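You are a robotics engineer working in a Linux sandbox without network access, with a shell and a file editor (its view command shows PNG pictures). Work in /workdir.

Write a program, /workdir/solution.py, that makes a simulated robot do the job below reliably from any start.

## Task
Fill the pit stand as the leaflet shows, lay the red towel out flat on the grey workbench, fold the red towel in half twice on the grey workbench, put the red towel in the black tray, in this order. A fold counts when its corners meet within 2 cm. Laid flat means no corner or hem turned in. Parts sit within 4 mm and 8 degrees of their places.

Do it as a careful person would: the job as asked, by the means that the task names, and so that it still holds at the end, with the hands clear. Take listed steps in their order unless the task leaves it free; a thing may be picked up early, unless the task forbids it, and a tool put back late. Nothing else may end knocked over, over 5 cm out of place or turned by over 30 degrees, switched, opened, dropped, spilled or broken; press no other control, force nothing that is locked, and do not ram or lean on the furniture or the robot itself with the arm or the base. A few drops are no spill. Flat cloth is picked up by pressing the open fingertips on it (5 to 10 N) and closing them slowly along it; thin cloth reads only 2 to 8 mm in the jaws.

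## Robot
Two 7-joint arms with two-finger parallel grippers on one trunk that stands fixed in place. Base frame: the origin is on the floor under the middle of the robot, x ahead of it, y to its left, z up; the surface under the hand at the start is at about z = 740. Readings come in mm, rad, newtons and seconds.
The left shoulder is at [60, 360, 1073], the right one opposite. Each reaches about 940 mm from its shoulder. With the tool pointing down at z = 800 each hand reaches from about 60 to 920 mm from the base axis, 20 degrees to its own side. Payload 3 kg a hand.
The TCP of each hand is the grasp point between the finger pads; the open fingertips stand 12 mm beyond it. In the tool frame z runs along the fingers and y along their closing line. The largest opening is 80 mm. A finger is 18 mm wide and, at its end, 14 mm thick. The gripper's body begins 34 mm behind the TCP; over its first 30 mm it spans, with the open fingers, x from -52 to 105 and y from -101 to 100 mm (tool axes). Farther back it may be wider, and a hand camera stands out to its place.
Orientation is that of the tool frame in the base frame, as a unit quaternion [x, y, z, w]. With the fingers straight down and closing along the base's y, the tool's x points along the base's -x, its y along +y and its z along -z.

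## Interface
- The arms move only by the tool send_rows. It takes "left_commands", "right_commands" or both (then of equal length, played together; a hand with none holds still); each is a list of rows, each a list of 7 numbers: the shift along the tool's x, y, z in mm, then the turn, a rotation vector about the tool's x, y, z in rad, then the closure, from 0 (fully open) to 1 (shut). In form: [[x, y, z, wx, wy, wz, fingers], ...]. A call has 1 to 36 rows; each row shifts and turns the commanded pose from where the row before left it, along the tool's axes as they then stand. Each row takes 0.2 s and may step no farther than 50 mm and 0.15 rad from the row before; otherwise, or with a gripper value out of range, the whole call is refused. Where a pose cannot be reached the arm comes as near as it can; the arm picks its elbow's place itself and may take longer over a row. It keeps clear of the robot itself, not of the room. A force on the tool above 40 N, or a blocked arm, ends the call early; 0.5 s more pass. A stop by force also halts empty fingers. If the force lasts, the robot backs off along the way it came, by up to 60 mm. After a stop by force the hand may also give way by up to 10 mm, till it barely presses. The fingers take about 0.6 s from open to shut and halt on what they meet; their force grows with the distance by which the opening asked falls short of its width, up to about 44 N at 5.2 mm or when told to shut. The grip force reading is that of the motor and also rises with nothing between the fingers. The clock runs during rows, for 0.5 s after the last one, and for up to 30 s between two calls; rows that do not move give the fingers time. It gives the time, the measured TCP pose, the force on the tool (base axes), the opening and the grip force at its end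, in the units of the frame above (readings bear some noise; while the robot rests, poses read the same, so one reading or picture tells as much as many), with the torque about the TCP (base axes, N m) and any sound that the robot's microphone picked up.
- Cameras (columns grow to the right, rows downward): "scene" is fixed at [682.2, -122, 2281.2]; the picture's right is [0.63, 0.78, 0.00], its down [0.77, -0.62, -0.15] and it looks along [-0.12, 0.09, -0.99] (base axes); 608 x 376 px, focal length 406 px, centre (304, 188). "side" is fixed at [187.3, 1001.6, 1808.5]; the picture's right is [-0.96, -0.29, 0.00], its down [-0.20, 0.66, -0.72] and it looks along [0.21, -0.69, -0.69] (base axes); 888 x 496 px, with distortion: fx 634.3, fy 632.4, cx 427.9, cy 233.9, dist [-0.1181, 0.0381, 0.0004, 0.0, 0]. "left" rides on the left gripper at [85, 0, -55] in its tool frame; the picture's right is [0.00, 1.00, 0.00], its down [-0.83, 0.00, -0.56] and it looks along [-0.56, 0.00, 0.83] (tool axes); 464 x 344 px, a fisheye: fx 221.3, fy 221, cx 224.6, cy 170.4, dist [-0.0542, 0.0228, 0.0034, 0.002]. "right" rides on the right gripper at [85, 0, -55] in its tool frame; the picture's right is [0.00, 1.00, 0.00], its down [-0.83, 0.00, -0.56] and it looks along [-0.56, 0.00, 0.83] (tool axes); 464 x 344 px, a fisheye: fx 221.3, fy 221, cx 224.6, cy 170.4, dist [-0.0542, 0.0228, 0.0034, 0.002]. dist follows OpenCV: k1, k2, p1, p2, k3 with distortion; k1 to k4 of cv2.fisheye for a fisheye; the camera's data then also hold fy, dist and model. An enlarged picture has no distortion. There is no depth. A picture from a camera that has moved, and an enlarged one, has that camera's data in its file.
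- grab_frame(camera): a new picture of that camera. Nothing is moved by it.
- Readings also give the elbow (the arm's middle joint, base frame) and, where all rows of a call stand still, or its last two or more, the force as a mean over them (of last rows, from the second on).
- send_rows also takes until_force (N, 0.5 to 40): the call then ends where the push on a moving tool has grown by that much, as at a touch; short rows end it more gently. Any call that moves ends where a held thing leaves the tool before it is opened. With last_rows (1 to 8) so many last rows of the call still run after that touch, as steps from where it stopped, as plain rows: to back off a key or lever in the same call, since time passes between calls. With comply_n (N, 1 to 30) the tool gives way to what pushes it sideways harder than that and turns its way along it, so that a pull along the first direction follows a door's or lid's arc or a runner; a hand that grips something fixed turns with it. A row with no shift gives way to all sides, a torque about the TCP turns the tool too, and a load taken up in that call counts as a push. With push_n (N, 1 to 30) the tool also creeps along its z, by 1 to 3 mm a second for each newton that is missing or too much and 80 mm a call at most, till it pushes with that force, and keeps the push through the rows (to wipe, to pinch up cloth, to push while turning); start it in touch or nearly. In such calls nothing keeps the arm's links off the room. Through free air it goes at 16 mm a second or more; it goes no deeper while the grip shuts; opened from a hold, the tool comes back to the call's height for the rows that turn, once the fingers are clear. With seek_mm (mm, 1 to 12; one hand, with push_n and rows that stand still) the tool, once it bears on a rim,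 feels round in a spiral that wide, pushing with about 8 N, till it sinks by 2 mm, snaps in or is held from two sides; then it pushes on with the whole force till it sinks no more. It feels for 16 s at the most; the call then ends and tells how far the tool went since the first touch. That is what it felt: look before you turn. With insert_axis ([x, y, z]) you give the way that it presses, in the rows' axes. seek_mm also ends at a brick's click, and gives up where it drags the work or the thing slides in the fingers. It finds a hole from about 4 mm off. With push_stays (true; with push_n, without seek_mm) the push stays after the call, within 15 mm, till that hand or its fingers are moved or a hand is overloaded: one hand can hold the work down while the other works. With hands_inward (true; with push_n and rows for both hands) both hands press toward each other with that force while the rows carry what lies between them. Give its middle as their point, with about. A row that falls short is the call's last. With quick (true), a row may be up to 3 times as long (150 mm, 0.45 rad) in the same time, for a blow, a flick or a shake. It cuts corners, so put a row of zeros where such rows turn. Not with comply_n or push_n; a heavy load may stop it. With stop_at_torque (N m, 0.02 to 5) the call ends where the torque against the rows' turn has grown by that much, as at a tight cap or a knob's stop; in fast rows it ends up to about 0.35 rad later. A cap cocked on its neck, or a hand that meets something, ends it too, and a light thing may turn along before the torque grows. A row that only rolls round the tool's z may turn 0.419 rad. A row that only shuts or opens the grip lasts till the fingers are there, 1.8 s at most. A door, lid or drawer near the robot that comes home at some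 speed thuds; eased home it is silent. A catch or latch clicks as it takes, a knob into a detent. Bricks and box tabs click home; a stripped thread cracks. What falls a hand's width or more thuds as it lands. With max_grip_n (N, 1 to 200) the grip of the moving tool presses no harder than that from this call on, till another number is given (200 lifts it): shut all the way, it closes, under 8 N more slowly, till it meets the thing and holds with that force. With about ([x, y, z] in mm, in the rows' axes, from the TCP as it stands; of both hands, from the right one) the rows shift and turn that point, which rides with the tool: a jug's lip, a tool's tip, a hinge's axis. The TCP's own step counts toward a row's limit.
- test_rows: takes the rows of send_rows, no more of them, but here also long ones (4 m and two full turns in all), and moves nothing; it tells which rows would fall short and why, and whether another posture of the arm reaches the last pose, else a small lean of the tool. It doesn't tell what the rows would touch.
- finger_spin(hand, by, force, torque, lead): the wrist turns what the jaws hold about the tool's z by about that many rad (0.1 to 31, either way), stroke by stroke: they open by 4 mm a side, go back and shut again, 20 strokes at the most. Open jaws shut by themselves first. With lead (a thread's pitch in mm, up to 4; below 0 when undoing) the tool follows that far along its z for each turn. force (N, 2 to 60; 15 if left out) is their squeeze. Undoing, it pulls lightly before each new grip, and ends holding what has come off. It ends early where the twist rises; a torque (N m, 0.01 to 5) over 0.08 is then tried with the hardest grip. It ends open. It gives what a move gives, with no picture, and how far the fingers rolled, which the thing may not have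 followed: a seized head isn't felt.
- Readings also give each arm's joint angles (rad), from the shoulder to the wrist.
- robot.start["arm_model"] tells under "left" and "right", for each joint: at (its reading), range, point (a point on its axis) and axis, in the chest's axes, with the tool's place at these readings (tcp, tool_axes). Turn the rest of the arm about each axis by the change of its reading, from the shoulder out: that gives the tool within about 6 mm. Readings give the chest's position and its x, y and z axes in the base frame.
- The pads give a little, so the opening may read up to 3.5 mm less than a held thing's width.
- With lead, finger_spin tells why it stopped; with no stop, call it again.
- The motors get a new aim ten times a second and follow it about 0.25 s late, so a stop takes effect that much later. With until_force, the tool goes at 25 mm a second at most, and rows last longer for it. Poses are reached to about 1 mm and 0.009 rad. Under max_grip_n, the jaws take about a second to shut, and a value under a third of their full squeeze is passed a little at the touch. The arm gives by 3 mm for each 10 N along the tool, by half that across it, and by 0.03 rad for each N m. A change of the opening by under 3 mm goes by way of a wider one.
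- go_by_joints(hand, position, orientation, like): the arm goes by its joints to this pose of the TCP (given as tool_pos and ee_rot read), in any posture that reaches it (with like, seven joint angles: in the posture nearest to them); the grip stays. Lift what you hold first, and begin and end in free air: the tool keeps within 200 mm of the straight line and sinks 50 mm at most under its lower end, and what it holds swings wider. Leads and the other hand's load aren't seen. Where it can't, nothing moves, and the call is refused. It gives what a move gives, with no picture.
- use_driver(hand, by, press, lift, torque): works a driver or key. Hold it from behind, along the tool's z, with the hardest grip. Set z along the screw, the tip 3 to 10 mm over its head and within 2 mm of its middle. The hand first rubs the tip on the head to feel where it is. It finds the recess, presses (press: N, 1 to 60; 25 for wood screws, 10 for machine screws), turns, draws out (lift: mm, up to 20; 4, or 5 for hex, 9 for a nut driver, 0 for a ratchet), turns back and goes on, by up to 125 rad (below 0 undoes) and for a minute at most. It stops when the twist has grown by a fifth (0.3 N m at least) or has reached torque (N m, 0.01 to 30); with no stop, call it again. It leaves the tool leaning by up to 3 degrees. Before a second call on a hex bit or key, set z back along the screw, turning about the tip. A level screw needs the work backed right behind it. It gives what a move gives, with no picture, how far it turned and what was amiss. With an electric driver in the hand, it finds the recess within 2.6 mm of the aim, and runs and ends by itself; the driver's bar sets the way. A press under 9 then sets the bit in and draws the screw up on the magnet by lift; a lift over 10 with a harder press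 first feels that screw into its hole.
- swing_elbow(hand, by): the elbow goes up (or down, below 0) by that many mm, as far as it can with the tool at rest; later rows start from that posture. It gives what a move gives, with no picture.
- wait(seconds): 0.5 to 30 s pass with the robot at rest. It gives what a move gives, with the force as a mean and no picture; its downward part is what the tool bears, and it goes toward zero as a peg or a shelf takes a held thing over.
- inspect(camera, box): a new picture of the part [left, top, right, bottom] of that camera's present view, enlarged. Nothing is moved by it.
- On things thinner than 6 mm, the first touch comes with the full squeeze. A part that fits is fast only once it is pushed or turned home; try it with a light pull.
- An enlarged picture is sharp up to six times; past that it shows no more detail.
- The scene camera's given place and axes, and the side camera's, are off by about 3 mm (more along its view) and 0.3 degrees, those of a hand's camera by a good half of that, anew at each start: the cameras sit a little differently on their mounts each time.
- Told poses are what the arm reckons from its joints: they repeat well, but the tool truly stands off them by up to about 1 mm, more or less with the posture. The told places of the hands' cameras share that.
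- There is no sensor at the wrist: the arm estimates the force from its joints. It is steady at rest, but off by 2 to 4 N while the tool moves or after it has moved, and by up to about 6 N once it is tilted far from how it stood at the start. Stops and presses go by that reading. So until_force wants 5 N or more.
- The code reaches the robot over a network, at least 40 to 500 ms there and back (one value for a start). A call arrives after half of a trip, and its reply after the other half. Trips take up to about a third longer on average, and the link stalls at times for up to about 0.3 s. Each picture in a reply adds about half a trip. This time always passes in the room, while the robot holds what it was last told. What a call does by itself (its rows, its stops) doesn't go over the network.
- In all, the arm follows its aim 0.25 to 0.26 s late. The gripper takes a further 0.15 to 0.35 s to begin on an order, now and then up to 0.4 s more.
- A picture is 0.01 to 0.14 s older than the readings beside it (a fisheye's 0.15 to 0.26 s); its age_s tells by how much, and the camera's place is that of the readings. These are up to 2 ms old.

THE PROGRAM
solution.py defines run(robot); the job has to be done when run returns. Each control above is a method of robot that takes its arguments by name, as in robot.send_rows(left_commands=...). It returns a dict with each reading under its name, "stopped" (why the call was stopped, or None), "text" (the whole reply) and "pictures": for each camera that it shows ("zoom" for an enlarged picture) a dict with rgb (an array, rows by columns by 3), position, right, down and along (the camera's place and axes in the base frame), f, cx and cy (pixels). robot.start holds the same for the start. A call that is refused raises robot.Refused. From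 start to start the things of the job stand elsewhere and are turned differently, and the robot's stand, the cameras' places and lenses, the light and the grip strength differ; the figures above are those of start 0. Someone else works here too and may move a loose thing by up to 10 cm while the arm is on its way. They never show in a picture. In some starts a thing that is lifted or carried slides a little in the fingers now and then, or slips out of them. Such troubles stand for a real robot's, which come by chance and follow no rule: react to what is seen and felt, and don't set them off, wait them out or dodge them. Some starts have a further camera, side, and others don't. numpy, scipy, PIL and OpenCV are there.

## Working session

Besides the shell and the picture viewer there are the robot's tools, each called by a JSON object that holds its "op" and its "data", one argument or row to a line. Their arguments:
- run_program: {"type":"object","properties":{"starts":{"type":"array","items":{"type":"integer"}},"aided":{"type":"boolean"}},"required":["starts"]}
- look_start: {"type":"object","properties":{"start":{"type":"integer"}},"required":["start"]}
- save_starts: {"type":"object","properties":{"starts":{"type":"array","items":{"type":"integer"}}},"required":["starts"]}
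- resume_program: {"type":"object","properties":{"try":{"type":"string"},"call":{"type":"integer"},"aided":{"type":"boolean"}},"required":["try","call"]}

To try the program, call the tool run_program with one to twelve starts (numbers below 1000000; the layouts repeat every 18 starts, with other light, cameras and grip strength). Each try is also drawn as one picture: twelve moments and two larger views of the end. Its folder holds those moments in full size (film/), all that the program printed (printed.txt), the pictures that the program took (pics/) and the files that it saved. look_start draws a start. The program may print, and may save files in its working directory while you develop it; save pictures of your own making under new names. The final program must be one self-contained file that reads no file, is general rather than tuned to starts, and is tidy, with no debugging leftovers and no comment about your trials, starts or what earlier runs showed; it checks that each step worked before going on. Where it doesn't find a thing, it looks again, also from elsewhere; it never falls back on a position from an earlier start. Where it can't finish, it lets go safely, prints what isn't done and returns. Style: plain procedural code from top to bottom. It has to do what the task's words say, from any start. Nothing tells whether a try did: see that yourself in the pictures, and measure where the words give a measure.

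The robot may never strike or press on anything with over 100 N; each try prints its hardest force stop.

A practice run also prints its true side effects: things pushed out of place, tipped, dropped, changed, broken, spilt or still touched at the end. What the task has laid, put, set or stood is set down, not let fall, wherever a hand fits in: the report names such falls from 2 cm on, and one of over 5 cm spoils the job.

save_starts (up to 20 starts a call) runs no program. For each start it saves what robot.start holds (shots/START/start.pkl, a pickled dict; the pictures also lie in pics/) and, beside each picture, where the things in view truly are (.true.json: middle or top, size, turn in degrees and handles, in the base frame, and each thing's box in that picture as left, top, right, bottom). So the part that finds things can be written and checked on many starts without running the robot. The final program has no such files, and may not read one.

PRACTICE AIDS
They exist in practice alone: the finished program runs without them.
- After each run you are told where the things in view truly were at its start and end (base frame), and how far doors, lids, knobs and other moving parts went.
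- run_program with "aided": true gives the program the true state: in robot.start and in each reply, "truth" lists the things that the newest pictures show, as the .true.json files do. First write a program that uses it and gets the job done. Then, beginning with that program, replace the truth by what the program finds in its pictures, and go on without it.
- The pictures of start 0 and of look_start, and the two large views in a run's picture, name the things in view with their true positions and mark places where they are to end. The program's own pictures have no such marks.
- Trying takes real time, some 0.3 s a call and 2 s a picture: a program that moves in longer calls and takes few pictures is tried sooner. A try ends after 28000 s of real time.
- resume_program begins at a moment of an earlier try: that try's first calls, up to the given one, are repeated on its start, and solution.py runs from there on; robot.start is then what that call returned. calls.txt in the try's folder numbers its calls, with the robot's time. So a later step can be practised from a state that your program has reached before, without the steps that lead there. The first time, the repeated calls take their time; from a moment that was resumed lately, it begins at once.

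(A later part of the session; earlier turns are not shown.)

```bash
cd /workdir && cat src/a_core.py src/b_cam.py
```

```text
"""Fill the pit stand, lay the red towel flat, fold it twice and put it in the tray.

Lengths are in mm. A pose is a 4 x 4 matrix in the base frame. Angles are in degrees,
except for joint angles and rotation vectors.
"""
import itertools

import cv2
import numpy as np
from scipy import ndimage
from scipy.optimize import least_squares
from scipy.spatial.transform import Rotation

HANDS = ('left', 'right')
OTHER = {'left': 'right', 'right': 'left'}
SIDE = {'left': 1.0, 'right': -1.0}
BENCH_Z = 740.0
HOVER_Z = BENCH_Z + 210.0
UP = np.array([0.0, 0.0, 1.0])
FULL_OPENING = 80.0

# What the program has learned so far in this run.
S = {}


class Trouble(Exception):
    """A step did not work."""


# ---------------------------------------------------------------- poses

def unit(v):
    v = np.asarray(v, float)
    return v / (np.linalg.norm(v, axis=-1, keepdims=True) + 1e-12)


def length(v):
    return np.linalg.norm(v, axis=-1)


def heading(v):
    return float(np.degrees(np.arctan2(v[1], v[0])))


def way(angle):
    """The level unit vector with this heading."""
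    return np.array([np.cos(np.radians(angle)), np.sin(np.radians(angle)), 0.0])


def wrap(angle, period=360.0):
    return (angle + period / 2) % period - period / 2


def at_height(p, z):
    return np.array([p[0], p[1], z], float)


def shift(x, y=None, z=None):
    pose = np.eye(4)
    pose[:3, 3] = x if y is None else (x, y, z)
    return pose


def turn(axis, angle):
    pose = np.eye(4)
    pose[:3, :3] = Rotation.from_rotvec(unit(axis) * np.radians(angle)).as_matrix()
    return pose


def nudge(six):
    """The pose given by a shift and a rotation vector."""
    pose = shift(six[:3])
    pose[:3, :3] = Rotation.from_rotvec(six[3:]).as_matrix()
    return pose


def frame(origin, y_axis, z_axis):
    z = unit(z_axis)
    x = unit(np.cross(y_axis, z))
    pose = shift(origin)
    pose[:3, :3] = np.column_stack([x, np.cross(z, x), z])
    return pose


def inverse(pose):
    return np.linalg.inv(pose)


def place_of(pose):
    return pose[..., :3, 3].copy()


def carry(pose, points):
    return np.asarray(points, float) @ pose[:3, :3].T + pose[:3, 3]


def raised(pose, by):
    return shift(0, 0, by) @ pose


def raised_to(pose, z):
    return raised(pose, z - pose[2, 3])


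def angle_between(a, b):
    return float(np.degrees(Rotation.from_matrix(a[:3, :3].T @ b[:3, :3]).magnitude()))


def pointing_down(place, camera_heading, lean=0.0):
    """A tool pose with its camera on the given side; a positive lean lowers the camera."""
    return frame(place, way(camera_heading - 90), -UP) @ turn([0, 1, 0], -lean)


def blend(a, b, parts):
    """Poses on the straight way from a to b."""
    parts = np.asarray(parts, float)[:, None]
    spin = Rotation.from_matrix(a[:3, :3].T @ b[:3, :3]).as_rotvec()
    poses = np.tile(np.eye(4), (len(parts), 1, 1))
    poses[:, :3, :3] = a[:3, :3] @ Rotation.from_rotvec(parts * spin).as_matrix()
    poses[:, :3, 3] = a[:3, 3] + parts * (b[:3, 3] - a[:3, 3])
    return poses


def block(pose, size, corner=0.0):
    """A piece of an obstacle: a box that stands on the pose's origin, with rounded upright edges."""
    return pose @ shift(0, 0, size[2] / 2), np.asarray(size, float) / 2, corner


def box_corners(centre, size):
    return np.asarray(centre, float) + np.array(list(itertools.product((-.5, .5), repeat=3))) * size


# ---------------------------------------------------------------- the arms' kinematics

# Balls that cover the right arm when it stands straight up: link, place from the shoulder, radius.
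ARM_BALLS = np.array([
    (0, 0, 0, -270, 85), (1, 0, 0, -170, 64), (1, 0, -25, -90, 62), (1, 0, -70, 0, 62),
    (2, 0, 70, 0, 62), (2, 0, 0, 0, 62), (2, 0, 35, 80, 62), (2, 0, 0, 160, 62),
    (3, 0, 0, 230, 60), (3, 82, 60, 316, 55), (4, 82, 0, 316, 55), (4, 82, -60, 316, 55),
    (4, 30, -25, 375, 56), (5, 0, 0, 455, 60), (5, 0, 40, 520, 50), (5, 0, 75, 575, 40),
    (5, 0, 88, 635, 42), (5, 0, 82, 700, 52), (5, 0, 35, 700, 52), (6, 0, -5, 700, 52),
    (6, -45, 0, 700, 52), (6, -88, 0, 660, 50), (6, -88, 0, 715, 50), (7, -88, 0, 770, 48)], float)
# Balls that cover the hand and its camera, and one finger at zero opening: place from the TCP, radius.
HAND_BALLS = np.array(
    [(-58, 0, -122, 32), (-28, 0, -60, 24), (86, 0, -58, 22), (55, 0, -78, 15)]
    + [(0, y, -55, 23) for y in (-82, -55, -28, 0, 28, 55, 82)]
    + [(0, y, -78, 28) for y in (-75, -38, 0, 38, 75)], float)
FINGER_BALLS = np.array([(0, 15, -28, 12), (0, 11, -12, 11), (0, 6, 4, 9)], float)
FIRST_HAND_BALL = len(ARM_BALLS)
FIRST_FINGER_BALL = FIRST_HAND_BALL + len(HAND_BALLS)
LOAD_BALLS = 3
RADII = np.concatenate([ARM_BALLS[:, 4], HAND_BALLS[:, 3], FINGER_BALLS[:, 3], FINGER_BALLS[:, 3],
                        [15.0] * LOAD_BALLS])
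JOINT_MARGIN = 0.06
STRETCHED_ELBOW = 0.62
ARM_TO_ARM_GAP = 15.0


def link_motions(points, axes, angles):
    """How each link is moved when the joints turn by the angles (postures x 7)."""
    motions = [np.tile(np.eye(4), (len(angles), 1, 1))]
    for point, axis, angle in zip(points, axes, angles.T):
        skew = np.cross(np.eye(3), axis)
        step = motions[0].copy()
        step[:, :3, :3] += (np.sin(angle)[:, None, None] * skew
                            + (1 - np.cos(angle))[:, None, None] * (skew @ skew))
        step[:, :3, 3] = point - step[:, :3, :3] @ point
        motions.append(motions[-1] @ step)
    return np.stack(motions, 1)


def read_arm(start, hand):
    """The arm's joints and tool as they stand with all joint angles at zero."""
    told = start['arm_model'][hand]
    chest = np.array(start['chest position'])
    points, axes = chest + told['point'], unit(told['axis'])
    tool = shift(chest + told['tcp'])
    tool[:3, :3] = Rotation.from_matrix(np.array(told['tool_axes']).T).as_matrix()
    back = link_motions(points, axes, -np.array([told['at']]))[0]
    limits = np.array(told['range']) + [JOINT_MARGIN, -JOINT_MARGIN]
    limits[3, 0] = STRETCHED_ELBOW
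    return {'points': np.array([carry(m, p) for m, p in zip(back, points)]),
            'axes': np.array([m[:3, :3] @ a for m, a in zip(back, axes)]),
            'tool': back[7] @ tool, 'low': limits[:, 0], 'high': limits[:, 1]}


def shoulder(hand):
    return S['arms'][hand]['points'][0]


def tool_poses(hand, joints):
    arm = S['arms'][hand]
    return link_motions(arm['points'], arm['axes'], joints)[:, 7] @ arm['tool']


def solve_joints(hand, joints, goals, rounds, keep_first=False):
    """Moves each posture to its goal by the least joint motion, as the controller does."""
    arm = S['arms'][hand]
    for done in range(rounds + 1):
        motions = link_motions(arm['points'], arm['axes'], joints)
        tool = motions[:, 7] @ arm['tool']
        spin = Rotation.from_matrix(goals[:, :3, :3] @ tool[:, :3, :3].transpose(0, 2, 1)).as_rotvec()
        miss = np.hstack([(goals[:, :3, 3] - tool[:, :3, 3]) / 300, spin])
        if done == rounds:
            return joints, length(miss) < 0.006
        axes = np.einsum('njab,jb->nja', motions[:, :7, :3, :3], arm['axes'])
        points = np.einsum('njab,jb->nja', motions[:, :7, :3, :3], arm['points']) + motions[:, :7, :3, 3]
        effect = np.concatenate([np.cross(axes, tool[:, None, :3, 3] - points) / 300, axes], 2)
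        if keep_first:
            effect[:, 0] = 0
        gram = effect.transpose(0, 2, 1) @ effect + 1e-4 * np.eye(6)
        step = (effect @ np.linalg.solve(gram, miss[..., None]))[..., 0]
        joints = joints + step / np.maximum(1, np.abs(step).max(1, keepdims=True) / 0.5)


def ball_places(hand, joints, opening):
    """Where the balls of the arm, the hand and what it holds are (postures x balls x 3)."""
    arm = S['arms'][hand]
    finger = FINGER_BALLS[:, :3] + [0, opening / 2, 0]
    on_tool = np.vstack([HAND_BALLS[:, :3], finger, finger * [1, -1, 1], S['load'][hand]])
    at_zero = np.vstack([arm['points'][0] + ARM_BALLS[:, 1:4] * [1, -SIDE[hand], 1], carry(arm['tool'], on_tool)])
    links = np.concatenate([ARM_BALLS[:, 0].astype(int), [7] * len(on_tool)])
    motions = link_motions(arm['points'], arm['axes'], joints)[:, links]
    return np.einsum('nkab,kb->nka', motions[..., :3, :3], at_zero) + motions[..., :3, 3]


def set_load(hand, ends=((0, 0, -50), (0, 0, -50))):
    """Tells the planner from where to where, in the tool frame, the held thing reaches."""
    S['load'][hand] = np.linspace(ends[0], ends[1], LOAD_BALLS)


def distance_to(obstacle, points):
    """How far the points are from the named obstacle; below 0 inside it."""
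    distances = []
    for pose, half, corner in S['obstacles'][obstacle]:
        beyond = np.abs((points - pose[:3, 3]) @ pose[:3, :3]) - half + (corner, corner, 0)
        aside = length(np.maximum(beyond[..., :2], 0)) + np.minimum(beyond[..., :2].max(-1), 0) - corner
        beyond = np.stack([aside, beyond[..., 2]], -1)
        distances.append(length(np.maximum(beyond, 0)) + np.minimum(beyond.max(-1), 0))
    return np.min(distances, 0)


def ball_gap(a, radii_a, b, radii_b):
    squares = (a * a).sum(-1)[..., :, None] + (b * b).sum(-1)[..., None, :] - 2 * a @ np.swapaxes(b, -1, -2)
    return (np.sqrt(np.maximum(squares, 0)) - radii_a[:, None] - radii_b).min((-1, -2))


def room_gap(balls, ignore=()):
    """The least gap from the arm to the bench, the known obstacles and its own base."""
    spare = (RADII + np.where(np.arange(len(RADII)) < FIRST_HAND_BALL, 10, 0))[:balls.shape[1]]
    gap = (balls[:, 4:FIRST_FINGER_BALL, 2] - spare[4:FIRST_FINGER_BALL]).min(1) - BENCH_Z
    for name in S['obstacles']:
        if name not in ignore:
            gap = np.minimum(gap, (distance_to(name, balls[:, 7:]) - spare[7:]).min(1))
    return np.minimum(gap, ball_gap(balls[:, :7], RADII[:7], balls[:, 16:], spare[16:]) - 20)


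def arms_gap(balls, other_balls):
    """The least gap between the two arms, fingers and loads apart."""
    n = FIRST_FINGER_BALL
    return ball_gap(balls[..., :n, :], RADII[:n], other_balls[..., :n, :], RADII[:n]) - ARM_TO_ARM_GAP


def balls_now(hand):
    return ball_places(hand, joints_of(hand)[None], width_of(hand))


def gap_cost(gap):
    return 30.0 / (np.clip(gap, 0, 40) + 4.0)


def ways_to_do(hand, options, opening, ignore=(), alone=True):
    """The postures in which the arm gets through an option's poses, the best first.

    An option is a dict with 'poses' (equally many in each) and 'cost'.
    """
    arm = S['arms'][hand]
    swings = np.array([0, .4, -.4, .8, -.8, 1.2, -1.2, 1.6, -1.6])
    paths = np.array([np.concatenate([o['poses'][:1]] + [blend(a, b, (1 / 3, 2 / 3, 1)) for a, b
                                                          in zip(o['poses'], o['poses'][1:])]) for o in options])
    which = np.repeat(np.arange(len(options)), len(swings))
    swing = np.tile(swings, len(options))
    first = paths[which, 0]
    wrist = first[:, :3, 3] - 207 * first[:, :3, 2] - shoulder(hand)
    bearing = np.arctan2(wrist[:, 1], wrist[:, 0])
    joints = np.tile([0, 0.3, 0, 2.1, 0, 0.9, 0], (len(which), 1))
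    joints[:, 0] = -SIDE[hand] * (bearing + swing)
    joints[:, 2] = SIDE[hand] * swing
    roll = tool_poses(hand, joints)[:, :3, :3].transpose(0, 2, 1) @ first[:, :3, :3]
    joints[:, 6] = -SIDE[hand] * np.arctan2(roll[:, 1, 0] - roll[:, 0, 1], roll[:, 0, 0] + roll[:, 1, 1])
    joints, _ = solve_joints(hand, joints, first, 12, keep_first=True)
    middle = (arm['low'] + arm['high']) / 2
    joints = middle + wrap(joints - middle, 2 * np.pi)
    track, least = joints[:, None][:, :0], np.full(len(which), np.inf)
    for k in range(paths.shape[1]):
        joints, good = solve_joints(hand, joints, paths[which, k], 3)
        balls = ball_places(hand, joints, opening)
        least = np.minimum(least, room_gap(balls[:, :-LOAD_BALLS], ignore))
        if alone:
            least = np.minimum(least, arms_gap(balls, balls_now(OTHER[hand])))
        good &= (least > 0) & (joints > arm['low']).all(1) & (joints < arm['high']).all(1)
        track = np.concatenate([track, joints[:, None]], 1)
        joints, track, least, which, swing = (a[good] for a in (joints, track, least, which, swing))
        if not len(which):
            return []
    slack = np.minimum(track - arm['low'], arm['high'] - track).min((1, 2))
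    cost = (np.array([options[i]['cost'] for i in which]) + gap_cost(least) + np.abs(swing)
            + 0.2 / (np.minimum(slack, 0.5) + 0.06) + 0.15 * np.abs(track[:, 0] - joints_of(hand)).max(1))
    return [dict(options[which[i]], cost=cost[i], joints=track[i]) for i in np.argsort(cost)]


def best_pair(options, opening, ignore=()):
    """The best way for both arms to get through their poses together, or None."""
    ways = {h: ways_to_do(h, options[h], opening, ignore, alone=False)[:60] for h in HANDS}
    if not all(ways.values()):
        return None
    balls = {h: np.array([ball_places(h, w['joints'], opening) for w in ways[h]], np.float32) for h in HANDS}
    right_costs = np.array([w['cost'] for w in ways['right']])
    best = None
    for left, left_balls in zip(ways['left'], balls['left']):
        if best and left['cost'] + right_costs[0] + gap_cost(np.inf) >= best['cost']:
            break
        gap = arms_gap(balls['right'], left_balls).min(1)
        cost = np.where(gap > 0, left['cost'] + right_costs + gap_cost(gap), np.inf)
        if cost.min() < (best['cost'] if best else np.inf):
            best = {'cost': cost.min(), 'left': left, 'right': ways['right'][cost.argmin()]}
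    return best


# ---------------------------------------------------------------- moving

def pose_of(hand):
    pose = shift(S['now'][hand + '_tool_pos'])
    pose[:3, :3] = Rotation.from_quat(S['now'][hand + '_ee_rot']).as_matrix()
    return pose


def joints_of(hand):
    return np.array(S['now'][hand + '_joint angles'])


def width_of(hand):
    return S['now'][hand + '_width']


def force_on(hand):
    return np.array(S['now'][hand + '_ft_force'])


def call(control, **arguments):
    """Uses one of the robot's controls and keeps its readings."""
    try:
        reply = getattr(S['robot'], control)(**arguments)
    except S['robot'].Refused as refusal:
        raise Trouble(f'{control} was refused: {refusal}')
    S['now'].update(reply)
    return reply


def move(steps, pace=40.0, may_stop=False, **manner):
    """Takes one hand or both through their steps; tells why it was stopped, or None.

    A step is a pose to go to in a straight line, or an opening to take for one row.
    The pace is in mm a row.
    """
    rows = {h: [] for h in steps}
    last = {h: pose_of(h) for h in steps}
    for goals in zip(*steps.values()):
        count = 1
        for hand, goal in zip(steps, goals):
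            if np.ndim(goal):
                count = max(count, int(np.ceil(max(length(place_of(goal - last[hand])) / pace,
                                                   angle_between(last[hand], goal) / 8.0))))
        for hand, goal in zip(steps, goals):
            if not np.ndim(goal):
                S['opening'][hand], goal = float(np.clip(goal, 0, FULL_OPENING)), last[hand]
            for pose in blend(last[hand], goal, np.arange(1, count + 1) / count):
                change = inverse(last[hand]) @ pose
                rows[hand].append([*change[:3, 3].tolist(), *Rotation.from_matrix(change[:3, :3]).as_rotvec().tolist(),
                                   1 - S['opening'][hand] / FULL_OPENING])
                last[hand] = pose
    for begin in range(0, max(map(len, rows.values())), 36):
        stopped = call('send_rows', **{h + '_commands': r[begin:begin + 36] for h, r in rows.items()},
                       **manner)['stopped']
        if stopped and not may_stop:
            raise Trouble(stopped)
        if stopped:
            return stopped
    return None


def joint_way_gap(hand, a, b):
    balls = ball_places(hand, np.linspace(a, b, 25)[2:-2], width_of(hand))
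    lowest = (balls[:, FIRST_HAND_BALL:, 2] - RADII[FIRST_HAND_BALL:]).min(1)
    sag = lowest.min() - min(lowest[0] - 20, lowest[-1] - 20, BENCH_Z + 100)
    return min(room_gap(balls).min(), arms_gap(balls, balls_now(OTHER[hand])).min(), sag)


def go_by_joints(hand, goal):
    begin = joints_of(hand)
    poses = tool_poses(hand, np.linspace(begin, goal, 3))
    bulge = place_of(poses[1] - (poses[0] + poses[2]) / 2)
    legs = 1 if length(bulge) < 120 else 3
    for joints in np.linspace(begin, goal, legs + 1)[1:]:
        pose = tool_poses(hand, joints[None])[0]
        stopped = call('go_by_joints', hand=hand, position=pose[:3, 3].tolist(), like=joints.tolist(),
                       orientation=Rotation.from_matrix(pose[:3, :3]).as_quat().tolist())['stopped']
        if stopped:
            raise Trouble(stopped)


def travel(hand, goal):
    """Brings the arm into a posture by a clear way."""
    begin = joints_of(hand)
    if np.abs(goal - begin).max() < 0.01:
        return
    if joint_way_gap(hand, begin, goal) < 12:
        halfway = (begin + goal) / 2
        detours = [halfway + [SIDE[hand] * aside, -back, 0, -back * straighten, 0, 0, 0]
                   for back in (0, .2, .4, .7) for aside in (0, -.3, .3, -.6) for straighten in (0, .7, -.7)]
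        detours = np.clip(detours, S['arms'][hand]['low'], S['arms'][hand]['high'])
        gaps = [min(joint_way_gap(hand, begin, d), joint_way_gap(hand, d, goal), 15) for d in detours]
        if max(gaps) < 0:
            raise Trouble(f'the {hand} arm has no clear way')
        if np.argmax(gaps):
            go_by_joints(hand, detours[np.argmax(gaps)])
    go_by_joints(hand, goal)


def rise(hand, z=HOVER_Z):
    """Lifts the hand straight up, as near to the height as the arm can go."""
    pose, joints = pose_of(hand), joints_of(hand)[None]
    arm, top = S['arms'][hand], pose[2, 3]
    for height in np.linspace(top, z, 9)[1:]:
        joints, good = solve_joints(hand, joints, raised_to(pose, height)[None], 3)
        if not good[0] or (joints < arm['low'] - 0.04).any() or (joints > arm['high'] + 0.04).any():
            break
        top = height
    if top > pose[2, 3] + 5:
        move({hand: [raised_to(pose, top)]})


def go_to_one_of(hand, options, opening=None, ignore=()):
    """Brings the hand to the first pose of the best option and returns that option."""
    ways = ways_to_do(hand, options, width_of(hand) if opening is None else opening, ignore)
    if not ways:
        raise Trouble(f'the {hand} hand cannot reach {place_of(options[0]["poses"][-1]).round()}')
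    travel(hand, ways[0]['joints'][0])
    return ways[0]


def park(hand, off_the_bench=False):
    """Takes the arm out of the way of the other arm, or out of the view of the whole bench."""
    right_side = (70, 345, -90) if off_the_bench else (330, 20, -40)
    place = shoulder(hand) + ((130, 330, -60) if hand == 'left' else right_side)
    if length(place_of(pose_of(hand)) - place) > 20:
        rise(hand)
        camera = heading(place - shoulder(hand)) + 180
        go_to_one_of(hand, [{'poses': [pointing_down(place, camera)], 'cost': 0}])


def prepare(robot):
    S.clear()
    S.update(robot=robot, now=dict(robot.start), obstacles={}, load={},
             arms={h: read_arm(robot.start, h) for h in HANDS},
             opening={h: min(robot.start[h + '_width'], FULL_OPENING) for h in HANDS})
    for hand in HANDS:
        set_load(hand)


# ---------------------------------------------------------------- cameras

def camera_pose(picture):
    return frame(picture['position'], picture['down'], picture['along'])


def read_cameras():
    pictures = S['robot'].start['pictures']
    S['cameras'] = {name: dict(p, pose=camera_pose(p)) for name, p in pictures.items()}
    S['fixed'] = [name for name in ('scene', 'side') if name in pictures]
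    S['mount'] = {h: inverse(pose_of(h)) @ S['cameras'][h]['pose'] for h in HANDS}
    S['drift'] = {name: np.zeros(3) for name in pictures}


def project(view, points):
    local = (np.asarray(points, float) - view['pose'][:3, 3]) @ view['pose'][:3, :3]
    if view.get('model') == 'fisheye':
        off_axis = length(local[..., :2]) + 1e-9
        angle = np.arctan2(off_axis, local[..., 2])
        scale = angle * np.polyval([*view['dist'][::-1], 1], angle ** 2) / off_axis
    else:
        scale = 1 / np.maximum(local[..., 2], 1.0)
        if view.get('model') == 'radial':
            scale = scale * np.polyval([*view['dist'][1::-1], 1], (length(local[..., :2]) * scale) ** 2)
    return local[..., :2] * scale[..., None] * (view['f'], view.get('fy', view['f'])) + (view['cx'], view['cy']) - 0.5


def rays(view, pixels):
    flat = (np.asarray(pixels, float) + 0.5 - (view['cx'], view['cy'])) / view['f']
    return unit(flat @ view['pose'][:3, :2].T + view['pose'][:3, 2])


def on_level(view, pixels, z):
    """Where the pixels of an enlarged picture lie on the level plane at height z."""
    ray, eye = rays(view, pixels), place_of(view['pose'])
    return eye + ray * (z - eye[2]) / np.minimum(ray[..., 2:], -1e-3)


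def present_view(camera):
    if camera in HANDS:
        return dict(S['cameras'][camera], pose=pose_of(camera) @ S['mount'][camera])
    return dict(S['cameras'][camera], pose=shift(S['drift'][camera]) @ S['cameras'][camera]['pose'])


def box_about(camera, points):
    """The box of the camera's present view that holds the points."""
    whole = present_view(camera)
    pixels, size = project(whole, points), np.array(whole['rgb'].shape[1::-1])
    low = np.clip(pixels.min(0), 0, size - 24)
    return low, np.clip(pixels.max(0), low + 24, size)


def enlarge(camera, low, high):
    view = call('inspect', camera=camera, box=[int(v) for v in (*low, *high)])['pictures']['zoom']
    return dict(view, camera=camera, pose=shift(S['drift'][camera]) @ camera_pose(view))


def look(camera, points):
    """An enlarged picture that shows the points."""
    return enlarge(camera, *box_about(camera, points))


def chart(camera, low, high, zoom=3.0):
    """Enlarged pictures, joined into a view straight down, 1 mm a pixel on the bench."""
    eye = place_of(present_view(camera)['pose'])
    view = {'camera': camera, 'pose': frame(eye, [-1, 0, 0], -UP), 'f': eye[2] - BENCH_Z,
            'cx': high[1] - eye[1], 'cy': high[0] - eye[0]}
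    pixels = np.dstack(np.meshgrid(np.arange(high[1] - low[1]), np.arange(high[0] - low[0])))
    bench = on_level(view, pixels, BENCH_Z)
    view['rgb'] = np.zeros(bench.shape, np.uint8)
    first, last = box_about(camera, bench[::20, ::20].reshape(-1, 3))
    tile = np.array(S['cameras'][camera]['rgb'].shape[1::-1]) / zoom
    counts = np.ceil((last - first) / tile / 0.93).astype(int)
    for corner in itertools.product(*map(np.linspace, first, np.maximum(last - tile, 0), counts)):
        part = enlarge(camera, corner, np.minimum(corner + tile, tile * zoom))
        source = project(part, bench)
        shown = in_picture(part, source) & (carry(inverse(part['pose']), bench)[..., 2] > 50)
        view['rgb'][shown] = sample(part['rgb'], source)[shown]
    return view


def in_picture(view, pixels, border=2):
    return ((pixels >= border) & (pixels <= np.array(view['rgb'].shape[1::-1]) - 1 - border)).all(-1)


def sample(image, pixels):
    """The image's values at pixels of any shape, between the pixel centres too."""
    grid = np.asarray(pixels, np.float32).reshape(len(pixels), -1, 2)
    values = cv2.remap(image, grid, None, cv2.INTER_LINEAR, borderMode=cv2.BORDER_REPLICATE)
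    return values.reshape(np.shape(pixels)[:-1] + image.shape[2:])
```

```bash
cd /workdir && cat src/c_fit.py src/d_scene.py
```

```text
# ---------------------------------------------------------------- colours

# Hue, its tolerance, least and most saturation, least and most brightness against the bench's.
COLOURS = {
    'red': (2, 11, .45, 2, .2, 9), 'orange': (24, 9, .6, 2, .3, 9), 'wood': (33, 7, .28, .62, .5, 9),
    'yellow': (47, 8, .55, 2, .3, 9), 'green': (139, 20, .33, 2, .2, 9), 'teal': (180, 16, .5, 2, .2, 9),
    'blue': (222, 18, .5, 2, .05, 9), 'purple': (282, 24, .35, 2, .2, 9), 'pink': (334, 15, .33, 2, .4, 9),
    'black': (0, 999, -1, .4, -1, .7), 'silver': (0, 999, -1, .25, .85, 9), 'pale': (0, 999, -1, .28, .6, 9)}


def greyish(rgb):
    pixels = rgb[::4, ::4].reshape(-1, 3).astype(float)
    return pixels[(pixels.min(1) > 0.75 * pixels.max(1)) & (pixels.min(1) > 50)]


def balanced(view):
    """The picture with the bench's grey as 1."""
    grey = greyish(view['rgb'])
    if len(grey) < view['rgb'].size / 200:
        grey = greyish(S['cameras'][view['camera']]['rgb'])
    return (view['rgb'] / np.median(grey, 0)).astype(np.float32)


def coloured(image, colour):
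    """How surely, from 0 to 1, each pixel of a balanced picture has the colour."""
    hue, saturation, value = cv2.split(cv2.cvtColor(image, cv2.COLOR_RGB2HSV))
    middle, tolerance, dullest, fullest, darkest, brightest = COLOURS[colour]
    margins = [(tolerance - np.abs(wrap(hue - middle))) / 5, (saturation - dullest) / .15,
               (fullest - saturation) / .15, (value - darkest) / .2, (brightest - value) / .45]
    return (np.clip(np.min(margins, 0) + 0.5, 0, 1) * (value > 0)).astype(np.float32)


def patches(mask):
    """The pixels of each connected patch of the mask, the largest first."""
    labels, _ = ndimage.label(ndimage.binary_opening(mask))
    found = [np.argwhere(labels[box] == k + 1)[:, ::-1] + (box[1].start, box[0].start)
             for k, box in enumerate(ndimage.find_objects(labels))]
    return sorted(found, key=len, reverse=True)


def slopes(image, blur):
    """The relative change of each colour from pixel to pixel: to the right, and downward."""
    smooth = cv2.GaussianBlur(image, (0, 0), blur)
    light = cv2.GaussianBlur(image.mean(2), (0, 0), 8)[..., None] + 0.4
    return [cv2.Sobel(smooth, -1, *order, scale=1 / 8) / light for order in ((1, 0), (0, 1))]


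# ---------------------------------------------------------------- shapes

def ring(radius, z, sides=24):
    angles = np.arange(sides) * 2 * np.pi / sides
    return np.column_stack([radius * np.cos(angles), radius * np.sin(angles), np.full(sides, z)])


def turned(*profile, sides=24):
    return np.vstack([ring(radius, z, sides) for radius, z in profile])


def slab(width, depth, corner, *heights):
    points = carry(turn(UP, 11.25), turned(*[(corner, z) for z in heights], sides=16))
    return points + np.sign(points) * (width / 2 - corner, depth / 2 - corner, 0)


def on_leaflet(*corners):
    return carry(turn([1, 0, 0], LEAFLET_SLOPE), [(x, y, 0) for x, y in corners])


# A shape is a list of convex pieces, stacked along z from the middle of the thing's foot. A piece has
# the thing's 'own' colour, is 'pale', or is a flat 'mark' of which only the rim shows.
STAND_HEIGHT = 22.0
BOARD_HEIGHT = 6.0
LEAFLET_SLOPE = 60.0
SHAPES = {
    'tube': [('pale', turned((11.7, 0), (12.5, 1), (12.5, 23))), ('own', turned((12.6, 23), (12.6, 44.5))),
             ('pale', turned((12.5, 44.5), (12.5, 48.5), (7.4, 55.5))), ('own', turned((7.4, 55.5), (7.4, 66))),
             ('own', turned((2.8, 66), (1.4, 78)))],
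    'battery': [('own', np.vstack([slab(16, 31, 1.5, 0), slab(18, 33, 2.4, 1.2, 20)])),
                ('pale', slab(18.2, 33.2, 2.4, 20, 36)),
                ('own', np.vstack([slab(18, 33, 2.4, 36, 56.8), slab(16, 31, 1.5, 58)]))],
    'driver': [('pale', turned((4.4, 0), (4.4, 11))), ('pale', turned((3.5, 11), (3.5, 34))),
               ('own', turned((6.1, 34), (9.5, 38), (9.5, 90), (8.2, 92), sides=6))],
    'stand': [('own', slab(209.4, 103.2, 4, 3, STAND_HEIGHT))],
    'board': [('own', slab(240, 180, 7, 0, BOARD_HEIGHT))],
    'bench': [('mark', slab(820, 1230, 1, 0))],
    'tray': [('own', slab(220, 210, 18, 0, 30))],
    'leaflet': [('mark', on_leaflet((-210, 0), (210, 0), (210, 305), (-210, 305))),
                ('own', on_leaflet((72, 34), (194, 34), (194, 95), (72, 95))),
                ('own', on_leaflet((-62, 49), (48, 33), (57, 62), (-55, 72))),
                ('own', on_leaflet((-195, 179), (-85, 164), (-73, 203), (-180, 219)))]}
RIMS = {'tube': ring(13.2, 0), 'battery': slab(19.2, 34.2, .5, 0), 'driver': ring(5.1, 0)}


def hull_of(pixels):
    """The corners of the pixels' convex hull, as indices, and the outward normals of its sides."""
    order = cv2.convexHull(pixels.astype(np.float32), returnPoints=False)[:, 0]
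    along = unit(np.roll(pixels[order], -1, 0) - pixels[order])
    return order, along[:, ::-1] * (1, -1)


def covered(pixels, corners, margin):
    order, normals = hull_of(corners)
    return (pixels @ normals.T - (corners[order] * normals).sum(1)).max(-1) < margin


def far_to_near(view, shape, pose):
    eye = carry(inverse(pose), place_of(view['pose']))
    return sorted(shape, key=lambda piece: -abs(piece[1][:, 2].mean() - eye[2]) * (piece[0] != 'mark'))


def outline(view, shape, pose, spacing=1.5):
    """Points on the edges that the shape shows in this pose, and their normals in the picture."""
    points, normals = np.zeros((0, 3)), np.zeros((0, 2))
    for paint, corners in far_to_near(view, shape, pose):
        corners = carry(pose, corners)
        pixels = project(view, corners)
        order, outward = hull_of(pixels)
        loop = corners[[*order, order[0]]]
        run = np.concatenate([[0], np.cumsum(length(np.diff(pixels[[*order, order[0]]], axis=0)))])
        stops = np.arange(1e-3, run[-1], spacing * pixels_per_mm(view, loop[0]))
        shown = ~covered(project(view, points), pixels, 0.3) | (paint == 'mark')
        points = np.vstack([points[shown], np.column_stack([np.interp(stops, run, c) for c in loop.T])])
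        normals = np.vstack([normals[shown], outward[np.searchsorted(run, stops) - 1]])
    return points, normals


def pixels_per_mm(view, point):
    return view['f'] / max((point - place_of(view['pose'])) @ view['pose'][:3, 2], 30.0)


def middle_of(shape):
    corners = np.vstack([corners for _, corners in shape])
    return (corners.min(0) + corners.max(0)) / 2


# ---------------------------------------------------------------- finding a shape in a picture

def features(view, colour, point, grain):
    """The view at so many mm a pixel, with maps of the colour, of paleness and of the edges' directions."""
    scale = min(1 / (grain * pixels_per_mm(view, point)), 1.0)
    image = cv2.resize(balanced(view), None, fx=scale, fy=scale, interpolation=cv2.INTER_AREA)
    across, down = slopes(image, 0.9)
    twice = np.dstack([(across ** 2 - down ** 2).sum(2), 2 * (across * down).sum(2)])
    seen = ndimage.minimum_filter(image.max(2), 9) > 0
    edges = twice * (seen / (length(twice) + 0.05 ** 2))[..., None]
    return dict(view, f=view['f'] * scale, cx=view['cx'] * scale, cy=view['cy'] * scale,
                maps=np.dstack([coloured(image, colour), coloured(image, 'pale'), edges]).astype(np.float32))


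def template(view, shape, pose):
    """Weights for the feature maps that add up to 1 where the shape stands in this pose, and their corner."""
    points, normals = outline(view, shape, pose)
    pixels = project(view, points)
    corner = np.floor(pixels.min(0)).astype(int) - 5
    paints = np.zeros(np.ceil(pixels.max(0) - corner + 6).astype(int)[::-1], np.uint8)
    for paint, corners in far_to_near(view, shape, pose):
        if paint != 'mark':
            hull = cv2.convexHull(((project(view, carry(pose, corners)) - corner) * 16).astype(np.int32))
            cv2.fillConvexPoly(paints, hull, 1 if paint == 'own' else 2, shift=4)
    own, pale = paints == 1, paints == 2
    around = ndimage.binary_dilation(own, iterations=4) & ~own
    weights = np.dstack([0.45 * own / max(own.sum(), 1) - 0.25 * around / max(around.sum(), 1),
                         0.15 * pale / max(pale.sum(), 1), 0 * own, 0 * own]).astype(np.float32)
    twice = np.column_stack([normals[:, 0] ** 2 - normals[:, 1] ** 2, 2 * normals.prod(1)])
    np.add.at(weights[..., 2:], tuple(np.round(pixels - corner).astype(int).T[::-1]), 0.6 * twice / len(twice))
    return weights, corner


def slide_to_match(view, shape, pose, reach):
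    """Slides the pose level, by up to the reach, to where the shape matches best; gives score and pose."""
    middle = carry(pose, middle_of(shape))
    if (carry(inverse(view['pose']), middle)[2]) < 60:
        return -1.0, pose
    weights, corner = template(view, shape, pose)
    span = int(reach * pixels_per_mm(view, middle)) + 1
    window = cv2.warpAffine(view['maps'], np.column_stack([np.eye(2), span - corner]),
                            (weights.shape[1] + 2 * span, weights.shape[0] + 2 * span), flags=cv2.INTER_NEAREST)
    _, score, _, best = cv2.minMaxLoc(cv2.matchTemplate(window, weights, cv2.TM_CCORR))
    return score, shift(on_level(view, project(view, middle) + best - span, middle[2]) - middle) @ pose


def search(view, shape, rests, around, reach, floor=lambda place: BENCH_Z):
    """The best score and pose for the shape near a place, in a view with feature maps.

    A rest is a pose in which the shape lies on the plane z = 0, and the headings to try it in.
    """
    def settled(pose, rest):
        return raised_to(pose, floor(carry(pose, middle_of(shape))) + rest[2, 3])

    tries = []
    for rest, headings in rests:
        rest = shift(carry(rest, middle_of(shape)) * (-1, -1, 0)) @ rest
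        for angle in headings:
            pose = settled(shift(around) @ turn(UP, angle) @ rest, rest)
            tries.append((*slide_to_match(view, shape, pose, reach), rest))
    tries.sort(key=lambda entry: -entry[0])
    return max((slide_to_match(view, shape, settled(pose, rest), 10) for _, pose, rest in tries[:8]),
               key=lambda entry: entry[0])


def refine(view, shape, pose, slack, spread=3.0, axes=np.eye(4), screens=()):
    """Fits the shape's edges to the picture; gives the pose and the share of them that is there.

    The slack tells how freely the pose may shift along and turn about the axes.
    Screens are convex things in front of the shape.
    """
    across, down = slopes(balanced(view), 1.0)
    finest = max(1.2 / pixels_per_mm(view, place_of(pose)), 0.3)
    for width in np.geomspace(max(spread, finest), finest, 6):
        points, normals = outline(view, shape, pose)
        shown = in_picture(view, project(view, points), 4)
        for screen in screens:
            shown &= ~covered(project(view, points), project(view, screen), 1.5 * pixels_per_mm(view, screen[0]))
        if shown.sum() < 12:
            return pose, 0.0
        points, normals = points[shown], normals[shown]
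        pivot = shift(points.mean(0) - place_of(axes)) @ axes
        pixels, blur = project(view, points), width * pixels_per_mm(view, points.mean(0))
        offsets = np.linspace(-3, 3, 61) * blur
        line = pixels[:, None] + offsets[:, None] * normals[:, None]
        edge = length(sample(across, line) * normals[:, :1, None] + sample(down, line) * normals[:, 1:, None]) ** 2
        effect = np.column_stack([((project(view, carry(pivot @ nudge(step / 100) @ inverse(pivot), points))
                                    - pixels) * normals).sum(1) * 100 for step in np.diag(slack)])
        amount = np.zeros(6)
        for _ in range(8):
            near = edge * np.exp(-0.5 * ((offsets - (effect @ amount)[:, None]) / blur) ** 2) + 1e-12
            weight = near.max(1) / (near.max(1) + 0.03 ** 2)
            amount = np.linalg.solve(effect.T * weight @ effect + 4 * blur ** 2 * np.eye(6),
                                     effect.T * weight @ (near @ offsets / near.sum(1)))
        pose = pivot @ nudge(amount * slack) @ inverse(pivot) @ pose
    return pose, float(weight.mean())


# ---------------------------------------------------------------- what is where

# The parts in the order of the leaflet's steps, each with its hole as the leaflet shows it from above.
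LEAFLET = [('red', 'tube', -77.7, 26.6), ('yellow', 'tube', -35.8, 26.6), ('green', 'tube', 6.1, 26.6),
           ('black', 'battery', 46, 26.6), ('black', 'battery', 83.9, 26.6),
           ('purple', 'driver', -85.8, -27.1), ('orange', 'driver', -42.9, -27.1), ('teal', 'driver', 0, -27.1),
           ('pink', 'driver', 42.9, -27.1), ('silver', 'driver', 85.8, -27.1)]
HOLE_DEPTH = 18.0
BENCH_SIZE = np.array([820.0, 1230.0])
WHOLE_BENCH = (220, -720), (1120, 740)
LARGE_THINGS = {'stand': 'blue', 'board': 'wood', 'tray': 'black', 'leaflet': 'blue'}
# The boxes that the arms keep clear of. Those of the bench are the walls beside and behind it.
BULK = {'tube': [(np.eye(4), (25, 25, 53), 12.5), (np.eye(4), (15, 15, 67), 7.5), (np.eye(4), (5, 5, 78), 2.5)],
        'battery': [(np.eye(4), (18, 33, 58))], 'driver': [(np.eye(4), (19, 19, 92), 9.5)],
        'stand': [(np.eye(4), (210, 104, STAND_HEIGHT))], 'board': [(shift(0, 0, -40), (240, 180, 1))],
        'tray': [(np.eye(4), (220, 210, 30))],
        'leaflet': [(turn([1, 0, 0], LEAFLET_SLOPE - 90) @ shift(0, 45, 0), (445, 110, 320)),
                    (shift(0, 110, 0), (440, 200, 20))],
        'bench': [(shift(0, -720, -700), (3000, 220, 3000)), (shift(515, 0, -700), (220, 3000, 3000))]}
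ON_BACK, ON_SIDE = turn([1, 0, 0], 90), turn([0, 1, 0], 90)
RESTS = {'tube': [(np.eye(4), [0]), (raised(ON_BACK, 12.5), range(0, 360, 10))],
         'battery': [(np.eye(4), range(0, 180, 10)), (raised(ON_BACK, 16.5), range(0, 360, 10)),
                     (raised(ON_SIDE, 9), range(0, 360, 10))],
         'driver': [(raised(ON_BACK, 8.25), range(0, 360, 6))],
         'stand': [(np.eye(4), range(0, 360, 4))], 'board': [(np.eye(4), range(0, 180, 4))],
         'tray': [(np.eye(4), range(0, 180, 4))], 'leaflet': [(np.eye(4), range(-150, -28, 4))],
         'bench': [(np.eye(4), np.arange(-6, 6, 0.25))]}
SURE_SCORE = {'tube': 0.57, 'battery': 0.62, 'driver': 0.64}
ON_THE_LEVEL = np.array([10, 10, 0, 0, 0, .3])


def list_parts():
    S['poses'], S['held'], S['seen by'] = {}, {}, {}
    S['parts'] = [{'name': f'{colour} {kind} for hole {number}', 'colour': colour, 'kind': kind, 'seated': False,
                   'hole': shift(x, y, STAND_HEIGHT)} for number, (colour, kind, x, y) in enumerate(LEAFLET, 1)]


def seat_of(part, stand=None):
    """The pose of the part when it sits in its hole."""
    return raised((S['poses']['stand'] if stand is None else stand) @ part['hole'], -HOLE_DEPTH)


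def stand_shape():
    return SHAPES['stand'] + [('mark', carry(p['hole'], RIMS[p['kind']])) for p in S['parts'] if not p['seated']]


def centre_of(part):
    return carry(S['poses'][part['name']], middle_of(SHAPES[part['kind']]))


def solid_of(kind, pose):
    return carry(pose, np.vstack([corners for _, corners in SHAPES[kind]]))


def known_solids(but=None):
    return [solid_of(p['kind'], S['poses'][p['name']]) for p in S['parts'] if p is not but and p['name'] in S['poses']]


def note(name, kind, pose):
    """Keeps where a thing is, also as an obstacle."""
    S['poses'][name] = pose
    S['obstacles'][name] = [block(pose @ foot, *form) for foot, *form in BULK[kind]]
    for part in S['parts']:
        if kind == 'stand' and part['seated']:
            note(part['name'], part['kind'], seat_of(part))


def note_heap(name, view, pixels, height):
    """Keeps a heap of cloth as an obstacle, made of the largest circles that fit into its patch of a chart."""
    mask = np.zeros(view['rgb'].shape[:2], np.uint8)
    mask[tuple(pixels.T[::-1])] = 1
    depth = ndimage.distance_transform_edt(ndimage.binary_fill_holes(ndimage.binary_closing(mask, iterations=8)))
    S['obstacles'][name] = []
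    while depth.max() > 8 and len(S['obstacles'][name]) < 12:
        _, radius, _, pixel = cv2.minMaxLoc(depth)
        size = 2 * radius, 2 * radius, min(height, radius + 12)
        S['obstacles'][name].append(block(shift(on_level(view, pixel, BENCH_Z)), size, radius))
        cv2.circle(depth, pixel, int(radius * 0.9), 0, -1)


def forget(name):
    S['poses'].pop(name, None)
    S['obstacles'].pop(name, None)


def level_distance(name, places):
    """How far the places are from the ground that a thing stands on."""
    heights = {pose[2, 3] for pose, _, _ in S['obstacles'][name]}
    return np.min([distance_to(name, places * (1, 1, 0) + z * UP) for z in heights], 0)


def bench_margin(places):
    """How far inside the bench's edge the places are."""
    return (BENCH_SIZE / 2 - np.abs(carry(inverse(S['poses']['bench']), places)[..., :2])).min(-1)


def free_room(places, ignore=()):
    """How far the places on the bench are from its edge and from all that is on it."""
    return np.min([bench_margin(places)] + [level_distance(n, places) for n in S['obstacles'] if n not in ignore], 0)


def floor_at(place):
    """The height of what a loose part rests on at this place."""
    for name, height in (('stand', STAND_HEIGHT), ('board', BOARD_HEIGHT), ('tray', 4.0)):
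        if name in S['obstacles'] and level_distance(name, place) < 5:
            return BENCH_Z + height
    return BENCH_Z


def middle_place(view):
    return on_level(view, np.array(view['rgb'].shape[1::-1]) / 2, BENCH_Z + 20)


def blank(view, points):
    """Rules out what lies within the points' outline in a view with feature maps."""
    if carry(inverse(view['pose']), points)[:, 2].min() > 20:
        hull = cv2.convexHull(np.round(project(view, points)).astype(np.int32))
        cv2.fillConvexPoly(view['maps'], hull, (0, 0, 0, 0))


def likely_places(view, blur, height, count, background=1.0):
    """The places where a patch, some four times the blur across, stands out most by the colour sought."""
    own = view['maps'][..., 0].copy()
    relief = cv2.GaussianBlur(own, (0, 0), blur) - background * cv2.GaussianBlur(own, (0, 0), 2.5 * blur)
    peaks = np.argwhere((relief == ndimage.maximum_filter(relief, 6 * blur)) & (relief > 0.04))
    peaks = peaks[np.argsort(-relief[tuple(peaks.T)])[:count]]
    return list(on_level(view, peaks[:, ::-1], BENCH_Z + height))


def find_bench(view):
    maps = features(view, 'pale', middle_place(view), 3.0)
    score, pose = search(maps, SHAPES['bench'], RESTS['bench'], middle_place(view), 160)
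    return pose if score > 0.15 else None


def find_large(view, kind):
    """The pose of the stand, the board, the tray or the leaflet in the view, or None."""
    shape = stand_shape() if kind == 'stand' else SHAPES[kind]
    maps = features(view, LARGE_THINGS[kind], middle_place(view), 3.0)
    if kind == 'leaflet' and 'stand' in S['poses']:
        blank(maps, solid_of('stand', S['poses']['stand']))
    found = [search(maps, shape, RESTS[kind], place, 200 if kind == 'leaflet' else 90)
             for place in likely_places(maps, 12, middle_of(shape)[2], 2, 0.5)]
    score, pose = max(found, key=lambda entry: entry[0], default=(0, None))
    return refine(view, shape, pose, ON_THE_LEVEL, 4.0)[0] if score > 0.48 else None


def find_part(view, part, near=None, reach=25.0, lenience=0.0):
    """The pose of a loose part near a place, or anywhere on a chart; None if it is not seen."""
    shape, maps = SHAPES[part['kind']], features(view, part['colour'], middle_place(view), 1.1)
    blank(maps, solid_of('leaflet', S['poses']['leaflet'] @ shift(on_leaflet((0, 45))[0])))
    for twin in S['parts']:
        if twin is not part and twin['colour'] == part['colour'] and twin['name'] in S['poses']:
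            blank(maps, solid_of(twin['kind'], S['poses'][twin['name']]))
    places = [near]
    if near is None:
        pixels = np.dstack(np.meshgrid(*map(np.arange, maps['maps'].shape[1::-1])))
        maps['maps'] *= (bench_margin(on_level(maps, pixels, BENCH_Z + 30)) > -25)[..., None]
        by_edges = part['colour'] == 'silver'
        places, reach = ([middle_place(view)], 600) if by_edges else (likely_places(maps, 7, 25, 8), reach)
    found = [search(maps, shape, RESTS[part['kind']], place, reach, floor_at) for place in places]
    score, pose = max(found, key=lambda entry: entry[0], default=(0, None))
    S['score'] = score
    if score < SURE_SCORE[part['kind']] - lenience:
        return None
    return refine(view, shape, pose, ON_THE_LEVEL)[0]


def charts(zoom=3.0, area=WHOLE_BENCH):
    """Charts of the bench, one after the other: from the fixed cameras, then from the hands held over it."""
    for camera in S['fixed']:
        yield chart(camera, *area, zoom)
    for hand, aside in (('left', -180), ('left', 40), ('right', 150)):
        try:
            park(OTHER[hand])
            rise(hand)
            lookout = pointing_down(shoulder(hand) + (440, aside, 70), 0, -30)
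            go_to_one_of(hand, [{'poses': [lookout @ turn(UP, spin)], 'cost': abs(spin) / 30} for spin in (-60, -30, 30, 60)])
        except Trouble:
            continue
        yield chart(hand, *area, 2.0)


def survey():
    """Finds all that is not known: the large things and the loose parts."""
    park('left')
    park('right', off_the_bench='bench' not in S['poses'])
    for view in charts():
        for kind in ['bench', *LARGE_THINGS]:
            if kind not in S['poses']:
                pose = find_bench(view) if kind == 'bench' else find_large(view, kind)
                if pose is not None:
                    note(kind, kind, pose)
                    S['seen by'][kind] = view['camera']
        heaps = patches(coloured(balanced(view), 'orange') > 0.3)
        if 'shirt' not in S['obstacles'] and heaps and len(heaps[0]) > 6000:
            note_heap('shirt', view, heaps[0], 70)
            S['seen by']['shirt'] = view['camera']
        heaps = patches(coloured(balanced(view), 'red') > 0.3)
        if 'towel' not in S['obstacles'] and heaps and len(heaps[0]) > 6000:
            note_heap('towel', view, heaps[0], 60)
            S['seen by']['towel'] = view['camera']
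        if 'bench' not in S['poses'] or 'leaflet' not in S['poses']:
            continue
        for part in S['parts']:
            pose = None if part['name'] in S['poses'] else find_part(view, part)
            if pose is not None:
                note(part['name'], part['kind'], pose)
                S['seen by'][part['name']] = view['camera']
        if all(name in S['poses'] for name in [*LARGE_THINGS, *(p['name'] for p in S['parts'])]):
            return


def correct_drift(camera, drift):
    """Shifts a fixed camera, and all that it has found, by what it was seen to be off."""
    if camera in HANDS or length(drift) > 25:
        return
    S['drift'][camera] = S['drift'][camera] + drift
    for name in S['obstacles']:
        if S['seen by'].get(name) == camera:
            S['obstacles'][name] = [(shift(drift) @ pose, *form) for pose, *form in S['obstacles'][name]]
            if name in S['poses']:
                S['poses'][name] = shift(drift) @ S['poses'][name]
```

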